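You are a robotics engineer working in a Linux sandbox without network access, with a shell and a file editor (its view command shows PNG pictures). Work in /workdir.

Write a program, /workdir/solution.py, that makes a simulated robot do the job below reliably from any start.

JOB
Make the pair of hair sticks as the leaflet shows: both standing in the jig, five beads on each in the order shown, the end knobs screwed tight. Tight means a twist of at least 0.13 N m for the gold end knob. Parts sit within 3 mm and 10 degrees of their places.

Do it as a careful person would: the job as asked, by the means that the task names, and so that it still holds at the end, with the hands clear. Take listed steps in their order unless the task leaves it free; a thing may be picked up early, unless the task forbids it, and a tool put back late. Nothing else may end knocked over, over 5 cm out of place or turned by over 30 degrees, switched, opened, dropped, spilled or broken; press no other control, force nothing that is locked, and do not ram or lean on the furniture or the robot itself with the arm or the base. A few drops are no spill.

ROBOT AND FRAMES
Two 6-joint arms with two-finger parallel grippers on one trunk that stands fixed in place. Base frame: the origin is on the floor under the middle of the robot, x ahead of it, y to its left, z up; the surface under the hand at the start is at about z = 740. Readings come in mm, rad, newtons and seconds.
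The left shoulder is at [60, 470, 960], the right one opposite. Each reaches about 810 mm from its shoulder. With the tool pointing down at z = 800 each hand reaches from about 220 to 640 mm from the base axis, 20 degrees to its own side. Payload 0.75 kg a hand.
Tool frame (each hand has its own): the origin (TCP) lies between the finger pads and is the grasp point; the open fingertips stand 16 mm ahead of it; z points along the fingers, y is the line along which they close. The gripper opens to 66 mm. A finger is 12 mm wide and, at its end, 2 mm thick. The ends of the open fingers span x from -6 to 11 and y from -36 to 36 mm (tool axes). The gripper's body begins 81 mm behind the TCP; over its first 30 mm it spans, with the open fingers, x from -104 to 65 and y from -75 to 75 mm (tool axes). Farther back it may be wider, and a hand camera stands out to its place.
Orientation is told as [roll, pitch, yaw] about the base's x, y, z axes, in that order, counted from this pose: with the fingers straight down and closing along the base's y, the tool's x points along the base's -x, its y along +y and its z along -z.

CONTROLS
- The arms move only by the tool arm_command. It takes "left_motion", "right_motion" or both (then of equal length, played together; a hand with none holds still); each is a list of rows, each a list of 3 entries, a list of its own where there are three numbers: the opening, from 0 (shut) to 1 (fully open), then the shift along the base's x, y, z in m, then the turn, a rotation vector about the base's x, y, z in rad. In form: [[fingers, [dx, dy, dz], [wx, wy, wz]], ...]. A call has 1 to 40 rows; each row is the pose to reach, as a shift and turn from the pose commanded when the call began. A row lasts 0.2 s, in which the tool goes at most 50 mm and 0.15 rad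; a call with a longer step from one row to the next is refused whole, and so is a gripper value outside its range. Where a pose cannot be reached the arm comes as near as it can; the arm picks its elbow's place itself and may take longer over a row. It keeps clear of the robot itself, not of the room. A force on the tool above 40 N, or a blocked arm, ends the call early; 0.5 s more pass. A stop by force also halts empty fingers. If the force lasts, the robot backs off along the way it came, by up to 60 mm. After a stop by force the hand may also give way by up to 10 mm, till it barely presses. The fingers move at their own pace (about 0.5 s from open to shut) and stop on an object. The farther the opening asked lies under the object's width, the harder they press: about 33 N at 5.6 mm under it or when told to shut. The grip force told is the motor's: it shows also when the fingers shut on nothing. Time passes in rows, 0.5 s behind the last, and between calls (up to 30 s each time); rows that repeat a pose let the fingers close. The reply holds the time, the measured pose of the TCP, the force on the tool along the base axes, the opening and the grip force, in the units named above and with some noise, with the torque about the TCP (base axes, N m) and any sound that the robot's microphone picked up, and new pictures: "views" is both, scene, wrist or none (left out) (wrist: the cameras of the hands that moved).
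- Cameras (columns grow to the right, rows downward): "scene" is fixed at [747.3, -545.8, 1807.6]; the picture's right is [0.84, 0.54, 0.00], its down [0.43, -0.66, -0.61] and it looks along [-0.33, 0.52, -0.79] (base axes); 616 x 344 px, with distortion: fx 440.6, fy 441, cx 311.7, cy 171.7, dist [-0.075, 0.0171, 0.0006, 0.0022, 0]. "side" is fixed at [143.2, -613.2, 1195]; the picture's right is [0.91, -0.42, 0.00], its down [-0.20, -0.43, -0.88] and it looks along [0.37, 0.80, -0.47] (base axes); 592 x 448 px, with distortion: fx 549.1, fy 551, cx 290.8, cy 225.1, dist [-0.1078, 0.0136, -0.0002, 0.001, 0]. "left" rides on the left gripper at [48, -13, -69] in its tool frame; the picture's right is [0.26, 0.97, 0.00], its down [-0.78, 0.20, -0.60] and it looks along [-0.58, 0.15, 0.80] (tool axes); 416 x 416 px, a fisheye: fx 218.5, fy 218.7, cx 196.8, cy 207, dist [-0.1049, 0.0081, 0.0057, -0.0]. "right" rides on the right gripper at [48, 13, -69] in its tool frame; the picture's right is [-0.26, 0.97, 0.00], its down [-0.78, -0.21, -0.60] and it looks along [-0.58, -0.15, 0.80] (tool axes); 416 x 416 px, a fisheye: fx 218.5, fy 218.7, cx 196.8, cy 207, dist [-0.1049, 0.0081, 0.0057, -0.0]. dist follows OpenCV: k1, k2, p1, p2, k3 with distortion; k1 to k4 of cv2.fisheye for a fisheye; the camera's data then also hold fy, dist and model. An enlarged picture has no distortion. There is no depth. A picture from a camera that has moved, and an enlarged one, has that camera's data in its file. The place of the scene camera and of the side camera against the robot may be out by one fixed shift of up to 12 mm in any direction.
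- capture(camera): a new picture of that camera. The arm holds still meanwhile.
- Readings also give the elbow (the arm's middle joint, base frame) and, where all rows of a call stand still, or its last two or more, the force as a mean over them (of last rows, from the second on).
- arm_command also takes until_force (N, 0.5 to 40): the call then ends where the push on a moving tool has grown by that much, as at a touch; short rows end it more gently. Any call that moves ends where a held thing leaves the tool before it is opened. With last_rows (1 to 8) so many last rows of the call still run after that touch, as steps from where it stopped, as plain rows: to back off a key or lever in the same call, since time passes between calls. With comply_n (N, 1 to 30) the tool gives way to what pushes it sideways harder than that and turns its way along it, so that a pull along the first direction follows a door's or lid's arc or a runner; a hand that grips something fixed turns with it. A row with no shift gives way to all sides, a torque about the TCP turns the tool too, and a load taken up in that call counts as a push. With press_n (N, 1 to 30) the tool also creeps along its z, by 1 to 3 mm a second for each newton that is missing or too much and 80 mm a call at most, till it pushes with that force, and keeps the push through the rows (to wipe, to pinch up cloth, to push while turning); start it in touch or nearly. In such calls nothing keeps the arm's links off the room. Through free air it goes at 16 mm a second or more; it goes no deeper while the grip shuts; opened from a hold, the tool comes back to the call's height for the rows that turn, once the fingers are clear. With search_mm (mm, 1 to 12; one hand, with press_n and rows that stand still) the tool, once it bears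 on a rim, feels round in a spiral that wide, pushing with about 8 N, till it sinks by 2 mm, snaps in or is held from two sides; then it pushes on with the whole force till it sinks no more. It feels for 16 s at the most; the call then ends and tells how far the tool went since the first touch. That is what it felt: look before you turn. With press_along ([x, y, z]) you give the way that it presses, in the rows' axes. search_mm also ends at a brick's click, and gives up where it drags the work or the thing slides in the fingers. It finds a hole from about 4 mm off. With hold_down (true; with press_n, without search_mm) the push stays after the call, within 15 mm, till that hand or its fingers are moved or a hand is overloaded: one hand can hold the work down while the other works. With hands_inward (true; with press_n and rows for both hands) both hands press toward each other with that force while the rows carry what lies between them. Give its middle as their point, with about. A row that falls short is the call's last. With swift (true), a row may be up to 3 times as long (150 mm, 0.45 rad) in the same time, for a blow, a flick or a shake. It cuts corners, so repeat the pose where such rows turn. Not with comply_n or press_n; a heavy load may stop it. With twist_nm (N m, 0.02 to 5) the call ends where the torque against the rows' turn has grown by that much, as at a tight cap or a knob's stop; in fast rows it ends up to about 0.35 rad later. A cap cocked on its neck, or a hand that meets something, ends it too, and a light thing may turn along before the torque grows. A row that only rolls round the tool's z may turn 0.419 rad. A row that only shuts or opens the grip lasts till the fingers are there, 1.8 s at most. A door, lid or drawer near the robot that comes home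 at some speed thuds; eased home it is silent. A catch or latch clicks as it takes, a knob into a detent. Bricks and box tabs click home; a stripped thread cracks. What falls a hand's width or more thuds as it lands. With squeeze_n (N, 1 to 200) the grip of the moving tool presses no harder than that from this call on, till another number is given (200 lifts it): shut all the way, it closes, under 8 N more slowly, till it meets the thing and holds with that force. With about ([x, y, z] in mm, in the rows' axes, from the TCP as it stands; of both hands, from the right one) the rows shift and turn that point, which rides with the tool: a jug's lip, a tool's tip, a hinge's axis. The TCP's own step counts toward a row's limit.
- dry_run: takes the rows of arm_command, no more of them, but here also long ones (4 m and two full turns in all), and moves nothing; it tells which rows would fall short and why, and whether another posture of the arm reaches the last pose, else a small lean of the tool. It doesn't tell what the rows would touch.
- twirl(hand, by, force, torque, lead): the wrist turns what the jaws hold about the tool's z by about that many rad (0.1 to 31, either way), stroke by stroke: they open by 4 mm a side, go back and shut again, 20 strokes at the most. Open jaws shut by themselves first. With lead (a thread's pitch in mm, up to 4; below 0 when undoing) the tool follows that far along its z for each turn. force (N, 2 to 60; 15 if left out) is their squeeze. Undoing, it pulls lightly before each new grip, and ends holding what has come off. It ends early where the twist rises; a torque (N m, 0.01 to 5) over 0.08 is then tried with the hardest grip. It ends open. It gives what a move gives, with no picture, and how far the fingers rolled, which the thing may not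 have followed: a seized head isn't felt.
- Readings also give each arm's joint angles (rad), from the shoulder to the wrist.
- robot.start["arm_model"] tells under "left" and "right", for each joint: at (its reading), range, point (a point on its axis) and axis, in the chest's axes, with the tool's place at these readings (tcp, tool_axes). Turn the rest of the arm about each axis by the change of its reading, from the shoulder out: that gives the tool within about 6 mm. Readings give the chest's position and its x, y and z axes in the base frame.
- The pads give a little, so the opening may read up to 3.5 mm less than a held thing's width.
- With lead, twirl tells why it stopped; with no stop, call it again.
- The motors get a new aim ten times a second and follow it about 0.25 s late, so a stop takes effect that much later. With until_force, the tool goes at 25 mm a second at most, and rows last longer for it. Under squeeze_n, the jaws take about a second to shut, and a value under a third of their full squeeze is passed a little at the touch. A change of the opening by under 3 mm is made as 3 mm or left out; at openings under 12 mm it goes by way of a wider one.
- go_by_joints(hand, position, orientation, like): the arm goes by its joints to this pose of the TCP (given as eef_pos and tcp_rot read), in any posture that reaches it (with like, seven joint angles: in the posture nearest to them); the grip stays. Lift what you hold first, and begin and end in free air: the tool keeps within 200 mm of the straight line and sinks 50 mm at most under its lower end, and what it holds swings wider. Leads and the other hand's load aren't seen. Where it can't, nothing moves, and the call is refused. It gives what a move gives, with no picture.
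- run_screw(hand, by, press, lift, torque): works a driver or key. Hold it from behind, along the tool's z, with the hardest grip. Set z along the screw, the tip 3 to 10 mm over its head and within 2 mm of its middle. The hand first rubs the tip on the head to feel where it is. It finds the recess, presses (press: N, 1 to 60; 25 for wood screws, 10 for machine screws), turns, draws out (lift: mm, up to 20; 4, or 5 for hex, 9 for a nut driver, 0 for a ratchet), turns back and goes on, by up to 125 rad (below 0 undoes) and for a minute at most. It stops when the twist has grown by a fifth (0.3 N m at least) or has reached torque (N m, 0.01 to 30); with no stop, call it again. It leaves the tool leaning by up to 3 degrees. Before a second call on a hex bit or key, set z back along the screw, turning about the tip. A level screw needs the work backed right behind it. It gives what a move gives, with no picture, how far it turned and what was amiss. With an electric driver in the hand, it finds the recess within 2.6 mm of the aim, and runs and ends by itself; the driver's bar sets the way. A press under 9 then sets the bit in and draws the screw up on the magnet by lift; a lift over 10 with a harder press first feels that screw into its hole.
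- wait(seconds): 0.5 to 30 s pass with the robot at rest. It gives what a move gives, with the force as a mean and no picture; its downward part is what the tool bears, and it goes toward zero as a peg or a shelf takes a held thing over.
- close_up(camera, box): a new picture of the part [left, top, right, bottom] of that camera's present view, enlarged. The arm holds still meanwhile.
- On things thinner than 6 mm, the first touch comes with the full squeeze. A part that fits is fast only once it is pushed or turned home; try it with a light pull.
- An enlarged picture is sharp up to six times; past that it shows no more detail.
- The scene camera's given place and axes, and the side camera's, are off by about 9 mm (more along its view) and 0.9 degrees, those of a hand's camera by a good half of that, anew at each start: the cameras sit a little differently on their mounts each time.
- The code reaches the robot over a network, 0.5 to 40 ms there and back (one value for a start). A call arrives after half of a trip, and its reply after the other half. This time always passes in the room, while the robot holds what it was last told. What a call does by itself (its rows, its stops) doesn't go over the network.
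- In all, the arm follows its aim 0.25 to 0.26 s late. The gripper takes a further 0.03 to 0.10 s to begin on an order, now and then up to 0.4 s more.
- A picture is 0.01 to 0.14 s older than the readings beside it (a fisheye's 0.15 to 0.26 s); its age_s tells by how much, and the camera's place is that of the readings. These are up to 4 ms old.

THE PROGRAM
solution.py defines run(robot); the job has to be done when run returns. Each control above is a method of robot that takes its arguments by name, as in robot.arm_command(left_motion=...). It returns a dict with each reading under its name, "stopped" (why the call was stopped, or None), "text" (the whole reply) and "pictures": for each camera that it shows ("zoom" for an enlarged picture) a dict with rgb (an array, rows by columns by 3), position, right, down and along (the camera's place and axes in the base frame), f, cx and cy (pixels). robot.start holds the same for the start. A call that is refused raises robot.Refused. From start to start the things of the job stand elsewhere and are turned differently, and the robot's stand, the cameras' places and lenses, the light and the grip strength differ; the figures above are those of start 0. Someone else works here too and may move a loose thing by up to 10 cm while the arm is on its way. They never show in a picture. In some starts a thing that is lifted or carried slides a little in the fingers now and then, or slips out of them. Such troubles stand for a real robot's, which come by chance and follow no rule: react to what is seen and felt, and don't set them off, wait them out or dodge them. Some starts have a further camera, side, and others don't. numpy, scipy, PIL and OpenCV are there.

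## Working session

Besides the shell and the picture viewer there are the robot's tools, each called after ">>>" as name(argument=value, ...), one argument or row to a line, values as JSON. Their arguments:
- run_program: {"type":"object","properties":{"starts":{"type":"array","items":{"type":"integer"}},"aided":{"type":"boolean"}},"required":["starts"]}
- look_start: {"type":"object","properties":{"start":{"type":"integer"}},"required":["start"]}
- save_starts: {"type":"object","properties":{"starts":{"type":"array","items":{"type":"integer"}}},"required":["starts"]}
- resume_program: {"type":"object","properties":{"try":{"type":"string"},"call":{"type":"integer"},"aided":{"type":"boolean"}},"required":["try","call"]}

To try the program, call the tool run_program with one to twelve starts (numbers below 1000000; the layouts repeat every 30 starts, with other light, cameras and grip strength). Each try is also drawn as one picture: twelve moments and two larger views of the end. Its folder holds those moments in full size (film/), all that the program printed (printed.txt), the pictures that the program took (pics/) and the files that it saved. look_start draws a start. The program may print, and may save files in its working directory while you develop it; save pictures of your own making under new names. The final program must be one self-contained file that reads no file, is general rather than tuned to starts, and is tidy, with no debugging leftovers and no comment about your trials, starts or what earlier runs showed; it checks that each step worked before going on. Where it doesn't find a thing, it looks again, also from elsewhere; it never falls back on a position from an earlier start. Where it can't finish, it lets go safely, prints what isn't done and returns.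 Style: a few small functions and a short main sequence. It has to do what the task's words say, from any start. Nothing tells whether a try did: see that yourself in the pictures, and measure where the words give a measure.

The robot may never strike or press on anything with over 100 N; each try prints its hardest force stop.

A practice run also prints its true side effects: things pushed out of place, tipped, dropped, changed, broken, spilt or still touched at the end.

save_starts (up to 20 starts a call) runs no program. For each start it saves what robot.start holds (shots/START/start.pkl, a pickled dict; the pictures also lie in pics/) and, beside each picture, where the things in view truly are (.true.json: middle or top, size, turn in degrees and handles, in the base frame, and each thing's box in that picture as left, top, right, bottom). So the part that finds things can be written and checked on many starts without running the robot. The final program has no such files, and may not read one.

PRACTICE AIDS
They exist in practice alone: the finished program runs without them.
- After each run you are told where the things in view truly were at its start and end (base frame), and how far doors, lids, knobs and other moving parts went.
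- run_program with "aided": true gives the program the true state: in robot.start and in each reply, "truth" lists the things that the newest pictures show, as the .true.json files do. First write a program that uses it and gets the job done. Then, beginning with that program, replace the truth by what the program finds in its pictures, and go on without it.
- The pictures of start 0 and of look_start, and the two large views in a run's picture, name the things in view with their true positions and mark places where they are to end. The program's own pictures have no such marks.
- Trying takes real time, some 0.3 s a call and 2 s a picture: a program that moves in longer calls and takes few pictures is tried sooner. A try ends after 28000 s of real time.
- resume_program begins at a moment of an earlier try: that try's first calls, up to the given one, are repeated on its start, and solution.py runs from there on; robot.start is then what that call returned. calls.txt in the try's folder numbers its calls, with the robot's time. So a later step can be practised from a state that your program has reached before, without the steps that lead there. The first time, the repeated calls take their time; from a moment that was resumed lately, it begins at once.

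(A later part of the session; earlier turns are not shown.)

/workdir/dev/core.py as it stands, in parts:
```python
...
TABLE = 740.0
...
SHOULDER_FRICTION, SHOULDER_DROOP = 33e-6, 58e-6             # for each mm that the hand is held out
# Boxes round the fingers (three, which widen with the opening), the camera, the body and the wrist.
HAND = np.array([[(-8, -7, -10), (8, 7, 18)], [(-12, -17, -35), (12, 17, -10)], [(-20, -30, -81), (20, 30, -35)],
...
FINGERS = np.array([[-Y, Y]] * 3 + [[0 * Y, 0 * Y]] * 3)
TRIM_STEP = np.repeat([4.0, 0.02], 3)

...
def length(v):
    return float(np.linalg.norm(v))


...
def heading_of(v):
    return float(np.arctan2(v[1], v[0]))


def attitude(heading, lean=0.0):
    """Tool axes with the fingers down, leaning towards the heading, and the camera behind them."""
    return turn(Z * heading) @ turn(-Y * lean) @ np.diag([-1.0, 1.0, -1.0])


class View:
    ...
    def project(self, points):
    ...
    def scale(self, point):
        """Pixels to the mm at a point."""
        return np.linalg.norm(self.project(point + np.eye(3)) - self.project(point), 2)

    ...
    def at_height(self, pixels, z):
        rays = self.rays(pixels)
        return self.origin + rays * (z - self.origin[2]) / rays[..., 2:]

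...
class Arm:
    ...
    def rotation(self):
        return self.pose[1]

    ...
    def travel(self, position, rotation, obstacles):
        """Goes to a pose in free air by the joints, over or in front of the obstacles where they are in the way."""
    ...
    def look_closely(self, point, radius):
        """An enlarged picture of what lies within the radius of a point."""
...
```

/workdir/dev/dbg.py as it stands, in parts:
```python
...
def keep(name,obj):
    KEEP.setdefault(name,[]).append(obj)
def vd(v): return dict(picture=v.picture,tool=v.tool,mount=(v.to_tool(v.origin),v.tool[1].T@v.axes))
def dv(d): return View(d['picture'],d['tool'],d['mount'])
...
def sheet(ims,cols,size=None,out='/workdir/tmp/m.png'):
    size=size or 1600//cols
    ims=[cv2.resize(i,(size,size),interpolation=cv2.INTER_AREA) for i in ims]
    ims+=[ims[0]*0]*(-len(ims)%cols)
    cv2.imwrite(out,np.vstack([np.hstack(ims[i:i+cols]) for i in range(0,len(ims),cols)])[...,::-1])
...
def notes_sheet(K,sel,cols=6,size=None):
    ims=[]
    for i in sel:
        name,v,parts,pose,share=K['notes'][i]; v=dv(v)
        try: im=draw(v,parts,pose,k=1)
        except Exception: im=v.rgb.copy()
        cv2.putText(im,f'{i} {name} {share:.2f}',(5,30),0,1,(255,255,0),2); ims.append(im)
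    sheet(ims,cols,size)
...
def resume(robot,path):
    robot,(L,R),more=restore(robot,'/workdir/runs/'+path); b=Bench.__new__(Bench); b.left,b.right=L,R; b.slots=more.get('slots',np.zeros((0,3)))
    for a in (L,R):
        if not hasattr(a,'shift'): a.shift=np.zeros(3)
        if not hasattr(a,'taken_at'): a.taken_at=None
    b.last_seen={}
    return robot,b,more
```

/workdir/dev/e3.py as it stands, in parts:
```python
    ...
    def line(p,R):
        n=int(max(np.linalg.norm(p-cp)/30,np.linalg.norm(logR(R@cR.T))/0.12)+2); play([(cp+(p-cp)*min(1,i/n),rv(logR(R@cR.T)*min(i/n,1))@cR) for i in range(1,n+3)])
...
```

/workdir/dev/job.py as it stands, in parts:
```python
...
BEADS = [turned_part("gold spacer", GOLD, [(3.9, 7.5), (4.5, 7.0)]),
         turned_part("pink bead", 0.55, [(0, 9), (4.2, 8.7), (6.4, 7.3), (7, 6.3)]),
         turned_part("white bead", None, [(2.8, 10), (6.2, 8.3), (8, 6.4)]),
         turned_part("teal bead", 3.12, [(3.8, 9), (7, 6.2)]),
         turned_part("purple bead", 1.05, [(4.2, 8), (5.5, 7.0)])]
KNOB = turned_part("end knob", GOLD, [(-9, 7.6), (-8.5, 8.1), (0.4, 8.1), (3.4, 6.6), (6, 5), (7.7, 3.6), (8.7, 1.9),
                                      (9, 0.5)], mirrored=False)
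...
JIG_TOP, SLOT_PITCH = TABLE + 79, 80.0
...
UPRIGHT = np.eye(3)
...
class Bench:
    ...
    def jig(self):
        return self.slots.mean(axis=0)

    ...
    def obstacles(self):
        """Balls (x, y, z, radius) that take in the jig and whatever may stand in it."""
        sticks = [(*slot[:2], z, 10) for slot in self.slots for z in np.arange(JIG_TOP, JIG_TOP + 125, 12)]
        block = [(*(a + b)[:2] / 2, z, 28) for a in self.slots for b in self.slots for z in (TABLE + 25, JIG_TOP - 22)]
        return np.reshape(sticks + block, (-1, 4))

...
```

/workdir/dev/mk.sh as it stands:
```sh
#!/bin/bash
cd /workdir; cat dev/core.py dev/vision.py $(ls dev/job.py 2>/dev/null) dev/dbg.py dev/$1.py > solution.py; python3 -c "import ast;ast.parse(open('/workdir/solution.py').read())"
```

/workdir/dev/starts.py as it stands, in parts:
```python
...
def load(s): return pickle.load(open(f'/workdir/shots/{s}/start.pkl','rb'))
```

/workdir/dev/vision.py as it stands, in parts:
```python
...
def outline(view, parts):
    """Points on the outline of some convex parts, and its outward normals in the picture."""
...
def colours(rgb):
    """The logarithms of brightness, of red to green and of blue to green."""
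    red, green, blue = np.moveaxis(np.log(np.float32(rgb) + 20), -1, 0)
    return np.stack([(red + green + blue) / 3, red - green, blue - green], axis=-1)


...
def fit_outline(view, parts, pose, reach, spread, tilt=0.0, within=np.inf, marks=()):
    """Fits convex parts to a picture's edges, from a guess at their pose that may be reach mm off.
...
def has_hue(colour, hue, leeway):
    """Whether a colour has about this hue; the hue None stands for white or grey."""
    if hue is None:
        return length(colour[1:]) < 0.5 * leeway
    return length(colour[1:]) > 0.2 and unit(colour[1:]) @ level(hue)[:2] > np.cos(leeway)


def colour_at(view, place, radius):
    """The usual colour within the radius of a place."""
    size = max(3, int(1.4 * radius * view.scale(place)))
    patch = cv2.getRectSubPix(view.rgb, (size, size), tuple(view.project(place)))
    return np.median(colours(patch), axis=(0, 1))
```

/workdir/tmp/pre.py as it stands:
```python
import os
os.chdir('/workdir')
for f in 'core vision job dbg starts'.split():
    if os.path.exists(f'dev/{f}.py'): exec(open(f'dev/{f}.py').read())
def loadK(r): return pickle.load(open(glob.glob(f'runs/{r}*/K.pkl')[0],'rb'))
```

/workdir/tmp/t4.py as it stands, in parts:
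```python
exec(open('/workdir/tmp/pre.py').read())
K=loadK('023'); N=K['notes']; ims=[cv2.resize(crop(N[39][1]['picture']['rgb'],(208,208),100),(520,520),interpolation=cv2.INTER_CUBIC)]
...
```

>>> resume_program(
  try="023_start0",
  call=168,
)

```text
start 0: the program crashed; ended at 721 s after 204 calls; force stops 0; side effects: finial on the floor; picture: runs/025_start0/film.png
truly, at the start (base frame, mm): brown hair stick middle [388.0, 302.0, 764.0], turned 0.0 degrees; gold spacer bead middle [402.0, -141.0, 748.0], turned -116.0 degrees; pink barrel bead middle [398.0, -37.0, 751.0], turned -116.0 degrees; white pearl bead middle [426.0, -205.0, 752.0], turned -116.0 degrees; teal faceted bead middle [422.0, -100.0, 751.0], turned -116.0 degrees; purple drum bead middle [337.0, -160.0, 749.0], turned -116.0 degrees; brown hair stick middle [436.0, 302.0, 764.0], turned 0.0 degrees; gold spacer bead middle [488.0, -81.0, 748.0], turned -116.0 degrees; pink barrel bead middle [382.0, -182.0, 751.0], turned -116.0 degrees; white pearl bead middle [378.0, -78.0, 752.0], turned -116.0 degrees; teal faceted bead middle [357.0, -119.0, 751.0], turned -116.0 degrees; purple drum bead middle [467.0, -122.0, 749.0], turned -116.0 degrees; gold end knob middle [539.0, 323.0, 757.0], turned -91.0 degrees; gold end knob middle [537.0, 277.0, 757.0], turned -90.0 degrees; orange barrel bead middle [443.0, -59.0, 751.0], turned -116.0 degrees; bead tray middle [412.0, -121.0, 744.0], turned -116.0 degrees
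truly, at the end (base frame, mm): brown hair stick middle [472.0, 39.0, 841.0], turned 90.0 degrees; gold spacer bead middle [424.0, 69.0, 744.0], turned -97.0 degrees; pink barrel bead middle [398.0, -36.0, 751.0], turned -116.0 degrees; white pearl bead middle [427.0, -204.0, 752.0], turned -116.0 degrees; teal faceted bead middle [423.0, -100.0, 751.0], turned -116.0 degrees; purple drum bead middle [337.0, -160.0, 749.0], turned -116.0 degrees; brown hair stick middle [472.0, 120.0, 841.0], turned 90.0 degrees; gold spacer bead middle [488.0, -81.0, 748.0], turned -116.0 degrees; pink barrel bead middle [382.0, -182.0, 751.0], turned -116.0 degrees; white pearl bead middle [378.0, -78.0, 752.0], turned -116.0 degrees; teal faceted bead middle [357.0, -119.0, 751.0], turned -116.0 degrees; purple drum bead middle [467.0, -122.0, 749.0], turned -116.0 degrees; gold end knob middle [474.0, 37.0, 945.0], turned 29.0 degrees; gold end knob middle [17.0, 452.0, 8.0], turned -77.0 degrees; orange barrel bead middle [443.0, -59.0, 751.0], turned -116.0 degrees; green faceted bead middle [447.0, -163.0, 751.0], turned -116.0 degrees
taged [359.5   46.48 741.38] 0.0 0.86
seen [357.82  56.38 739.81] 0.0 0.06
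the gold spacer is no longer where it was
seen [537.41 310.72 760.6 ] 0.0 0.75
seen [536.51 310.96 760.1 ] 0.0 0.79
near [536.12 311.08 758.51] 0.72
at [ 0.68 -0.48  0.75] [ 2.84  0.23 15.38]
the gold spacer is not in the left hand
seen [540.53 312.1  758.37] 0.0 0.63
seen [540.37 313.37 759.78] 0.0 0.79
near [540.52 313.51 758.24] 0.7
at [0.37 0.18 0.16] [ 1.78 -0.45 15.22]
held [ 1.78 -0.   15.22] [ 2.08 -0.09 15.98] [ 0.01 -0.03  1.  ] 0.58 14.1
tip [466.56  28.9  937.35] [-0.82  1.07  0.13] [0.12, 0.59, 0.47]
held [ 2.08 -0.09 15.98] [ 1.49  0.84 17.66] [ 0.01 -0.02  1.  ] 0.61 14.1
the left arm was stopped: stopped in row 4 (left hand): the held thing left the tool; the commanded pose is now the measured one
seen [536.49 267.46 759.68] 0.0 0.8
seen [535.05 267.05 760.04] 0.0 0.8
near [534.62 267.4  758.45] 0.77
at [-0.33  0.79 -0.08] [ 0.93 -0.08 15.35]
the gold spacer is not in the left hand
seen [544.9  257.43 757.17] 1.54 0.62
there is no room to move the gold spacer
seen [543.54 258.56 756.92] 0.0 0.65
seen [544.51 260.3  758.26] 0.0 0.69
near [544.33 260.47 757.11] 0.68
at [ 0.08 -0.53 -0.37] [ 2.52 -0.07 14.68]
held [ 2.52 -0.   14.68] [ 2.2   0.76 16.46] [-0.01 -0.    1.  ] 0.71 14.6
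tip [456.32  30.27 950.59] [-11.06   2.45  13.37] [5.71, 7.58, 2.11]
held [ 2.2   0.76 16.46] [ 1.85  0.43 17.11] [-0.03 -0.05  1.  ] 0.65 14.6
ease 0 0 [ 1.11 -2.97 13.07] [-3.1  2.3  4.3] 14.6
ease 1 0 [-0.06 -2.8  12.79] [-1.6  1.   4.2] 14.6
ease -1 0 [-2.19 -2.82  7.84] [-0.9 -1.2  2.8] 14.6
ease 2 0 [ 1.14 -2.03 13.78] [-1.   0.1  3.3] 14.6
ease -2 0 [-1.2  -2.59  7.41] [ 0.7 -2.2  1.4] 14.6
ease 0 1 [-0.19 -1.02 11.68] [-0.6 -0.6  9.4] 14.6
ease 0 -1 [-1.62 -3.09  7.41] [-1.4 -1.8  2.1] 14.6
ease 3 0 [ 1.29 -2.18 13.95] [ 1.5 -2.3  8.6] 14.6
ease -3 0 [-0.02 -1.99  2.58] [ 0.7 -2.3  2.5] 14.6
down [  0.77  -0.13 -44.11] [-1.2  0.3 -0.5] 14.6
on pin [ 0.13  0.28 -0.61] 0.22
Traceback (most recent call last):
  File "solution.py", line 1230, in run
    try: main(robot)
         ~~~~^^^^^^^
  File "solution.py", line 1260, in main
    say('===',BEADS[i].name,robot.last['clock']); attempt(thread_bead,b,slot,i)
                            ~~~~~~~~~~^^^^^^^^^
KeyError: 'clock'
```

```bash
cd /workdir && cat > dev/e16.py <<'E'
def main(robot):
    robot,b,more=resume(robot,'023_start0/ck_sticks.pkl')
    L,A=b.left,b.right; R=attitude(1.4,0.95); L.opening=30
    A.travel(np.array([310,-150,1040.])-R@A.mount[0],R,b.obstacles)
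    for h,lean in ((0,0),(-1.57,0),(1.57,0),(1.57,-0.7)):
        L.travel(np.array([310,170,960.]),attitude(h,lean),b.obstacles)
        keep('hand',(L.pose,vd(A.look_closely(L.position-90*L.rotation[:,2],150))))
E
dev/mk.sh e16
```

```text
(no output)
```

>>> resume_program(
  try="023_start0",
  call=168,
)

```text
start 0: the program ran to its end; ended at 315 s after 10 calls; force stops 0; side effects: none; picture: runs/026_start0/film.png
truly, at the start (base frame, mm): brown hair stick middle [388.0, 302.0, 764.0], turned 0.0 degrees; gold spacer bead middle [402.0, -141.0, 748.0], turned -116.0 degrees; pink barrel bead middle [398.0, -37.0, 751.0], turned -116.0 degrees; white pearl bead middle [426.0, -205.0, 752.0], turned -116.0 degrees; teal faceted bead middle [422.0, -100.0, 751.0], turned -116.0 degrees; purple drum bead middle [337.0, -160.0, 749.0], turned -116.0 degrees; brown hair stick middle [436.0, 302.0, 764.0], turned 0.0 degrees; gold spacer bead middle [488.0, -81.0, 748.0], turned -116.0 degrees; pink barrel bead middle [382.0, -182.0, 751.0], turned -116.0 degrees; white pearl bead middle [378.0, -78.0, 752.0], turned -116.0 degrees; teal faceted bead middle [357.0, -119.0, 751.0], turned -116.0 degrees; purple drum bead middle [467.0, -122.0, 749.0], turned -116.0 degrees; gold end knob middle [539.0, 323.0, 757.0], turned -91.0 degrees; gold end knob middle [537.0, 277.0, 757.0], turned -90.0 degrees; orange barrel bead middle [443.0, -59.0, 751.0], turned -116.0 degrees; bead tray middle [412.0, -121.0, 744.0], turned -116.0 degrees
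truly, at the end (base frame, mm): brown hair stick middle [472.0, 41.0, 841.0], turned 90.0 degrees; gold spacer bead middle [402.0, -141.0, 748.0], turned -116.0 degrees; pink barrel bead middle [398.0, -37.0, 751.0], turned -116.0 degrees; white pearl bead middle [426.0, -205.0, 752.0], turned -116.0 degrees; teal faceted bead middle [422.0, -100.0, 751.0], turned -116.0 degrees; purple drum bead middle [337.0, -160.0, 749.0], turned -116.0 degrees; brown hair stick middle [472.0, 120.0, 841.0], turned 90.0 degrees; gold spacer bead middle [488.0, -81.0, 748.0], turned -116.0 degrees; pink barrel bead middle [382.0, -182.0, 751.0], turned -116.0 degrees; white pearl bead middle [378.0, -78.0, 752.0], turned -116.0 degrees; teal faceted bead middle [357.0, -119.0, 751.0], turned -116.0 degrees; purple drum bead middle [467.0, -122.0, 749.0], turned -116.0 degrees; gold end knob middle [539.0, 323.0, 757.0], turned -91.0 degrees; gold end knob middle [537.0, 277.0, 757.0], turned -90.0 degrees; orange barrel bead middle [443.0, -59.0, 751.0], turned -116.0 degrees; bead tray middle [412.0, -121.0, 744.0], turned -116.0 degrees
```

```bash
cd /workdir && cat > tmp/t5.py <<'E'
exec(open('/workdir/tmp/pre.py').read())
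K=loadK('026'); ims=[]
for k,((P,R),v) in enumerate(K['hand']):
    v=dv(v); a=0 if k==0 else 1
    us=np.arange(-140,140,.35); zs=np.arange(-250,30,.35)
    g=np.zeros((len(zs),len(us),3)); g[...,a]=us[None]; g[...,2]=zs[:,None]
    im=cv2.remap(v.rgb,np.float32(v.project(P+g@R.T)),None,cv2.INTER_CUBIC); im=np.uint8(255*(im/255.)**.55)
    for u in range(-140,140,20): cv2.line(im,(int((u+140)/.35),0),(int((u+140)/.35),799),(0,200,0),1); cv2.putText(im,str(u),(int((u+140)/.35),790),0,.45,(255,0,0),1)
    for z in range(-240,30,20): cv2.line(im,(0,int((z+250)/.35)),(799,int((z+250)/.35)),(0,200,0),1); cv2.putText(im,str(z),(0,int((z+250)/.35)),0,.45,(255,0,0),1)
    ims.append(im)
sheet(ims,2,750)
E
python3 tmp/t5.py
```

```text
(no output)
```

View /workdir/tmp/m.png

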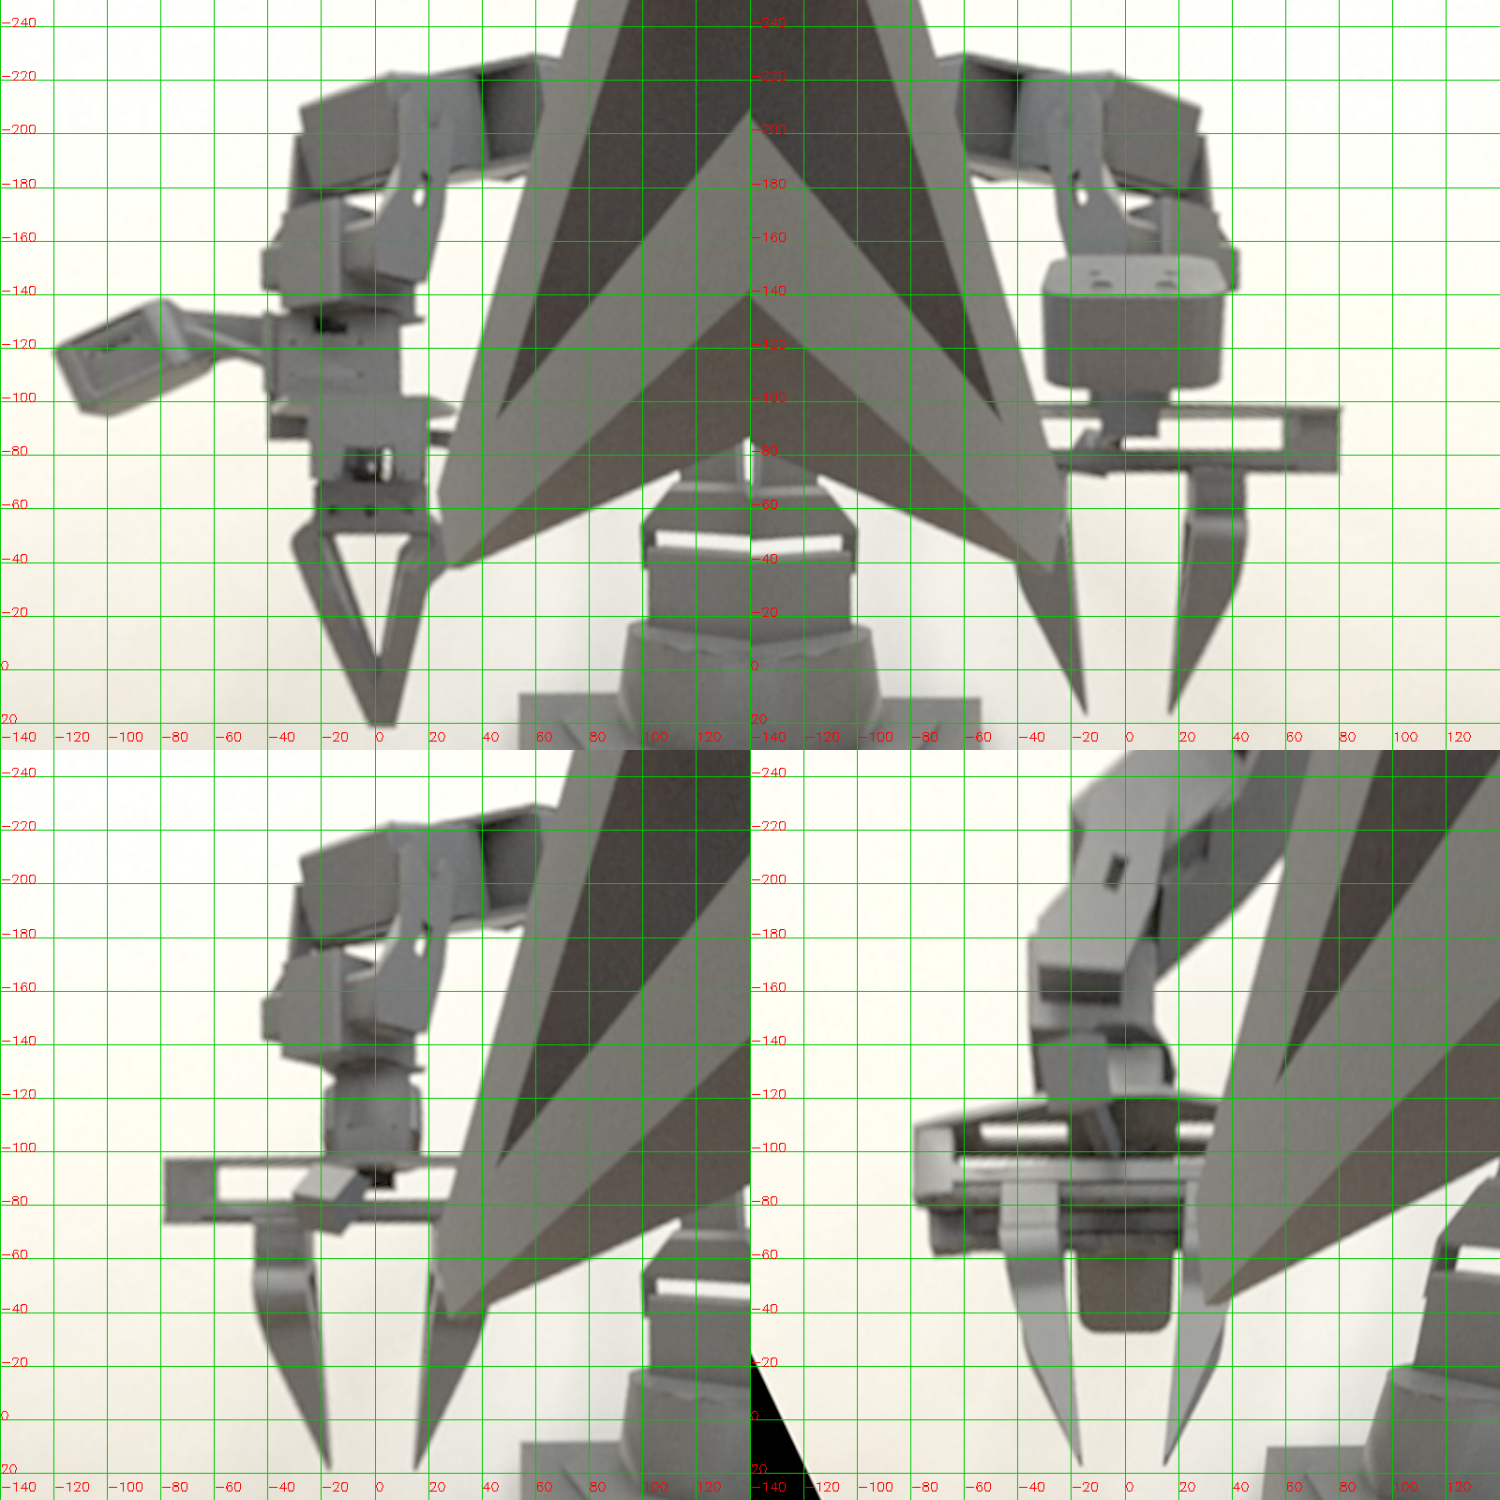

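```bash
cd /workdir && python3 - <<'E'
p='dev/core.py'; s=open(p).read()
a=s.index('# Boxes round'); b=s.index('TRIM_STEP =')
s=s[:a]+'''# Boxes round the fingers (three, which widen with the opening), their rail, the camera, the bracket and the wrist.
HAND = np.array([[(-10, -8, 0), (10, 8, 16)], [(-19, -20, -22), (19, 20, 0)], [(-28, -30, -75), (28, 30, -22)],
                 [(-32, -78, -100), (32, 78, -73)], [(20, -28, -95), (66, 28, -62)],
                 [(-112, -26, -138), (-30, 26, -90)], [(-45, -45, -230), (45, 45, -98)]], float)
FINGERS = np.array([[-Y, Y]] * 3 + [[0 * Y, 0 * Y]] * 4)
'''+s[b:]
open(p,'w').write(s)
p='dev/vision.py'; s=open(p).read()
s+='''

def spill(view, parts, colour):
    """The share of a thin band outside some parts' outline that is nearer to their colour than to the ground's."""
    points, normals = outline(view, parts)
    if len(points) == 0:
        return 1.0
    pixels = view.project(points) + np.array([1.0, 7.0])[:, None, None] * view.scale(points[0]) * normals
    band, ground = colours(cv2.remap(view.rgb, np.float32(pixels), None, cv2.INTER_LINEAR, borderMode=cv2.BORDER_REPLICATE))
    to_thing, to_ground = (np.linalg.norm((band - other) * (0.3, 1, 1), axis=1) for other in (colour, np.median(ground, axis=0)))
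    return float(np.mean(to_thing < 1.5 * to_ground))
'''
open(p,'w').write(s)
p='dev/job.py'; s=open(p).read()
s=s.replace('''        block = [(*(a + b)[:2] / 2, z, 28) for a in self.slots for b in self.slots for z in (TABLE + 25, JIG_TOP - 22)]
''','''        block = [(slot[0] + x, slot[1] + y, z, 12) for slot in self.slots for x in (-10, 10)
                 for y in np.linspace(-10, 34, 4) * np.sign(self.jig[1] - slot[1]) for z in np.arange(JIG_TOP - 10, TABLE, -15)]
''')
open(p,'w').write(s)
E
cat > tmp/t6.py <<'E'
exec(open('/workdir/tmp/pre.py').read())
KINDS=BEADS+[KNOB]
def score(v,k,g,reach):
    p,sh=fit_outline(v,k.body,(g,UPRIGHT),reach,np.array([reach,reach,5.]),0,marks=k.hole); c=colour_at(v,p[0],k.width/2)
    return p,sh,spill(v,[p[0]+k.body[0]@p[1].T],c),c
def row(tag,v,zc):
    g=v.at_height(np.array(v.rgb.shape[1::-1])/2,zc); out=[]
    for k in KINDS:
        p,sh,sp,c=score(v,k,g,12)
        if has_hue(c,k.hue,0.6): out.append(f"{k.name[:4]} {sh:.2f}-{sp:.2f} z{p[0][2]-k.height/2:.0f} h{heading_of(c[1:]):.2f}")
    print(tag,' | '.join(out))
for s in (0,4,13):
    KK=pickle.load(open(f'runs/015_start{s}/K.pkl','rb'))
    for t,w,z in KK['bead']: row(f"{s} {t['name'][:6]}",dv(z),751)
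    for t,w,z in KK['knob']: row(f"{s} knob{t[2]}",dv(z),t[2])
K=loadK('025')
for i,(name,v,parts,pose,sh) in enumerate(K['notes']):
    if name in('gold spacer','near'): row(f"{i} {pose[0].round()} d{length(pose[0]-dv(v).origin):.0f}",dv(v),pose[0][2])
E
python3 tmp/t6.py
```

```text
0 gold s gold 0.94-0.00 z745 h-1.31 | end  0.28-0.09 z746 h-1.30
0 pink b pink 0.98-0.00 z748 h0.47 | purp 0.83-0.00 z755 h0.48
0 white  whit 0.95-0.04 z744 h-1.57
0 teal f teal 0.54-0.00 z749 h3.10
0 purple pink 0.62-0.00 z744 h1.11 | purp 0.97-0.00 z746 h1.12
0 orange gold 0.51-0.00 z759 h-0.97 | end  0.66-0.00 z754 h-0.98
0 knob757.0 gold 0.77-0.00 z756 h-1.27 | end  0.97-0.00 z746 h-1.28
0 knob757.0 gold 0.74-0.00 z756 h-1.27 | end  0.96-0.00 z746 h-1.28
4 gold s gold 0.90-0.00 z745 h-1.30 | end  0.29-0.00 z745 h-1.32
4 pink b pink 0.98-0.00 z747 h0.68 | purp 0.82-0.00 z755 h0.70
4 white  whit 0.85-0.03 z745 h0.00
4 teal f teal 0.85-0.00 z744 h3.14
4 purple pink 0.58-0.00 z743 h1.03 | purp 0.96-0.00 z746 h1.01
4 orange gold 0.69-0.55 z752 h-1.12 | end  0.70-0.00 z752 h-1.14
4 knob757.0 gold 0.78-0.00 z756 h-1.23 | end  0.49-0.00 z753 h-1.23
4 knob757.0 gold 0.72-0.00 z755 h-1.23 | end  0.48-0.00 z752 h-1.23
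13 gold s gold 0.94-0.00 z744 h-1.27 | end  0.50-0.09 z745 h-1.27
13 pink b pink 0.98-0.00 z747 h0.46 | purp 0.59-0.00 z754 h0.46
13 white  whit 0.91-0.00 z743 h-1.33
13 teal f teal 0.85-0.00 z744 h3.08
13 purple pink 0.56-0.00 z743 h1.11 | purp 0.95-0.00 z745 h1.11
13 orange gold 0.65-0.48 z754 h-0.87 | end  0.71-0.00 z754 h-0.86
13 knob748.0 gold 0.51-0.30 z748 h-1.31 | end  0.58-0.00 z748 h-1.31
13 knob757.0 gold 0.76-0.00 z756 h-1.30 | end  0.94-0.00 z747 h-1.31
0 [436. -70. 751.] d330 gold 0.58-0.60 z747 h-1.11 | end  0.67-0.00 z749 h-1.11
1 [479. -95. 751.] d330 gold 0.67-0.00 z746 h-1.30 | end  0.43-0.00 z741 h-1.32
2 [ 394. -153.  748.] d307 gold 0.68-0.00 z739 h-1.37 | whit 0.51-0.00 z739 h-1.39 | end  0.46-0.00 z738 h-1.37
3 [ 395. -151.  745.] d129 gold 0.90-0.00 z740 h-1.30 | end  0.75-0.00 z731 h-1.30
4 [ 395. -151.  745.] d126 gold 0.92-0.00 z740 h-1.30 | end  0.74-0.00 z731 h-1.30
5 [ 395. -151.  746.] d101 gold 0.89-0.00 z741 h-1.28 | end  0.49-0.00 z739 h-1.29
7 [359.  46. 741.] d127 gold 0.86-0.00 z737 h-1.29 | end  0.69-0.00 z728 h-1.29
8 [358.  56. 740.] d120 gold 0.03-0.82 z737 h-1.09 | whit 0.04-0.72 z731 h-1.05 | end  0.06-0.75 z730 h-1.05
9 [481. -91. 749.] d378 gold 0.63-0.00 z743 h-1.27 | end  0.59-0.00 z740 h-1.28
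10 [542. 311. 754.] d428 gold 0.72-0.19 z750 h-1.22 | end  0.62-0.00 z745 h-1.26
11 [538. 264. 754.] d403 gold 0.57-0.18 z750 h-1.23 | end  0.88-0.00 z742 h-1.27
12 [419.  59. 750.] d314 gold 0.61-0.00 z745 h-1.26 | end  0.49-0.00 z740 h-1.27
13 [546.  -8. 755.] d375 gold 0.45-0.60 z752 h-1.30 | end  0.54-0.46 z748 h-1.30
14 [552. 118. 755.] d369 gold 0.45-0.53 z752 h-1.31 | end  0.53-0.47 z748 h-1.31
15 [404. 256. 749.] d354 gold 0.40-0.80 z744 h-1.02 | end  0.51-0.84 z740 h-1.00
16 [537. 311. 761.] d117 gold 0.81-0.00 z757 h-1.26 | end  0.96-0.00 z747 h-1.27
17 [537. 311. 760.] d123 gold 0.81-0.00 z756 h-1.25 | end  1.00-0.00 z746 h-1.27
18 [536. 311. 759.] d101 gold 0.70-0.04 z754 h-1.24 | end  0.52-0.00 z750 h-1.26
19 [539. 264. 751.] d308 gold 0.51-0.20 z746 h-1.27 | end  0.92-0.00 z743 h-1.26
20 [543. 310. 753.] d301 gold 0.72-0.00 z750 h-1.27 | end  0.86-0.00 z743 h-1.26
21 [422.  67. 752.] d400 gold 0.00-1.00 z748 h-1.06 | whit 0.00-1.00 z744 h-1.05 | end  0.00-1.00 z743 h-1.05
22 [449. -26. 750.] d463 gold 0.00-1.00 z746 h-1.05 | whit 0.00-1.00 z742 h-1.05 | end  0.00-1.00 z741 h-1.05
23 [541. 312. 758.] d120 gold 0.68-0.00 z756 h-1.26 | end  0.93-0.00 z747 h-1.27
24 [540. 313. 760.] d120 gold 0.80-0.00 z755 h-1.25 | end  1.00-0.00 z746 h-1.27
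25 [541. 314. 758.] d99 gold 0.69-0.14 z754 h-1.25 | end  0.54-0.00 z750 h-1.26
31 [539. 263. 751.] d318 gold 0.56-0.21 z746 h-1.27 | end  0.92-0.00 z742 h-1.26
32 [424.  67. 753.] d408 gold 0.00-1.00 z748 h-1.05 | whit 0.00-1.00 z745 h-1.05 | end  0.00-1.00 z744 h-1.05
33 [449. -18. 751.] d465 gold 0.00-1.00 z747 h-1.05 | whit 0.00-1.00 z743 h-1.05 | end  0.00-1.00 z742 h-1.05
34 [536. 267. 760.] d121 gold 0.80-0.00 z756 h-1.25 | end  1.00-0.00 z747 h-1.27
35 [535. 267. 760.] d128 gold 0.79-0.00 z756 h-1.24 | end  1.00-0.00 z746 h-1.26
36 [535. 267. 758.] d103 gold 0.76-0.00 z754 h-1.24 | end  0.63-0.00 z749 h-1.27
37 [547. 256. 749.] d305 gold 0.60-0.13 z746 h-1.27 | end  0.82-0.00 z741 h-1.27
38 [ 461. -124.  753.] d505 gold 0.55-0.35 z748 h-1.22 | end  0.42-0.71 z740 h-0.98
39 [423.  66. 752.] d374 gold 0.54-0.00 z747 h-1.25 | whit 0.44-0.21 z744 h-1.04 | end  0.50-0.09 z743 h-1.25
40 [482. -86. 751.] d475 gold 0.50-0.30 z745 h-1.23
41 [451.  -2. 750.] d415 gold 0.42-0.59 z744 h-1.13
42 [545. 257. 757.] d112 gold 0.47-0.00 z758 h-1.24 | end  0.69-0.00 z746 h-1.27
43 [546. 257. 755.] d298 gold 0.69-0.00 z752 h-1.27 | end  0.77-0.00 z743 h-1.26
44 [ 461. -126.  753.] d500 gold 0.50-0.20 z747 h-1.23 | whit 0.38-1.00 z746 h-0.73
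45 [423.  66. 753.] d372 gold 0.63-0.00 z747 h-1.25 | end  0.48-0.00 z743 h-1.26
46 [481. -85. 752.] d468 gold 0.65-0.19 z745 h-1.24 | end  0.39-0.29 z742 h-1.23
47 [544. 259. 757.] d116 gold 0.69-0.07 z753 h-1.23 | end  0.53-0.00 z754 h-1.25
48 [545. 260. 758.] d117 gold 0.72-0.03 z754 h-1.24 | end  0.51-0.00 z754 h-1.25
49 [544. 260. 757.] d97 gold 0.71-0.17 z753 h-1.24 | end  0.62-0.01 z750 h-1.25
```

```bash
cd /workdir && python3 -c "
exec(open('/workdir/tmp/pre.py').read())
K=loadK('025'); n=len(K['notes']); print(n); notes_sheet(K,[26,27,28,29,30,42,50,51,52,53,54,55],6,266)"
```

```text
56
```

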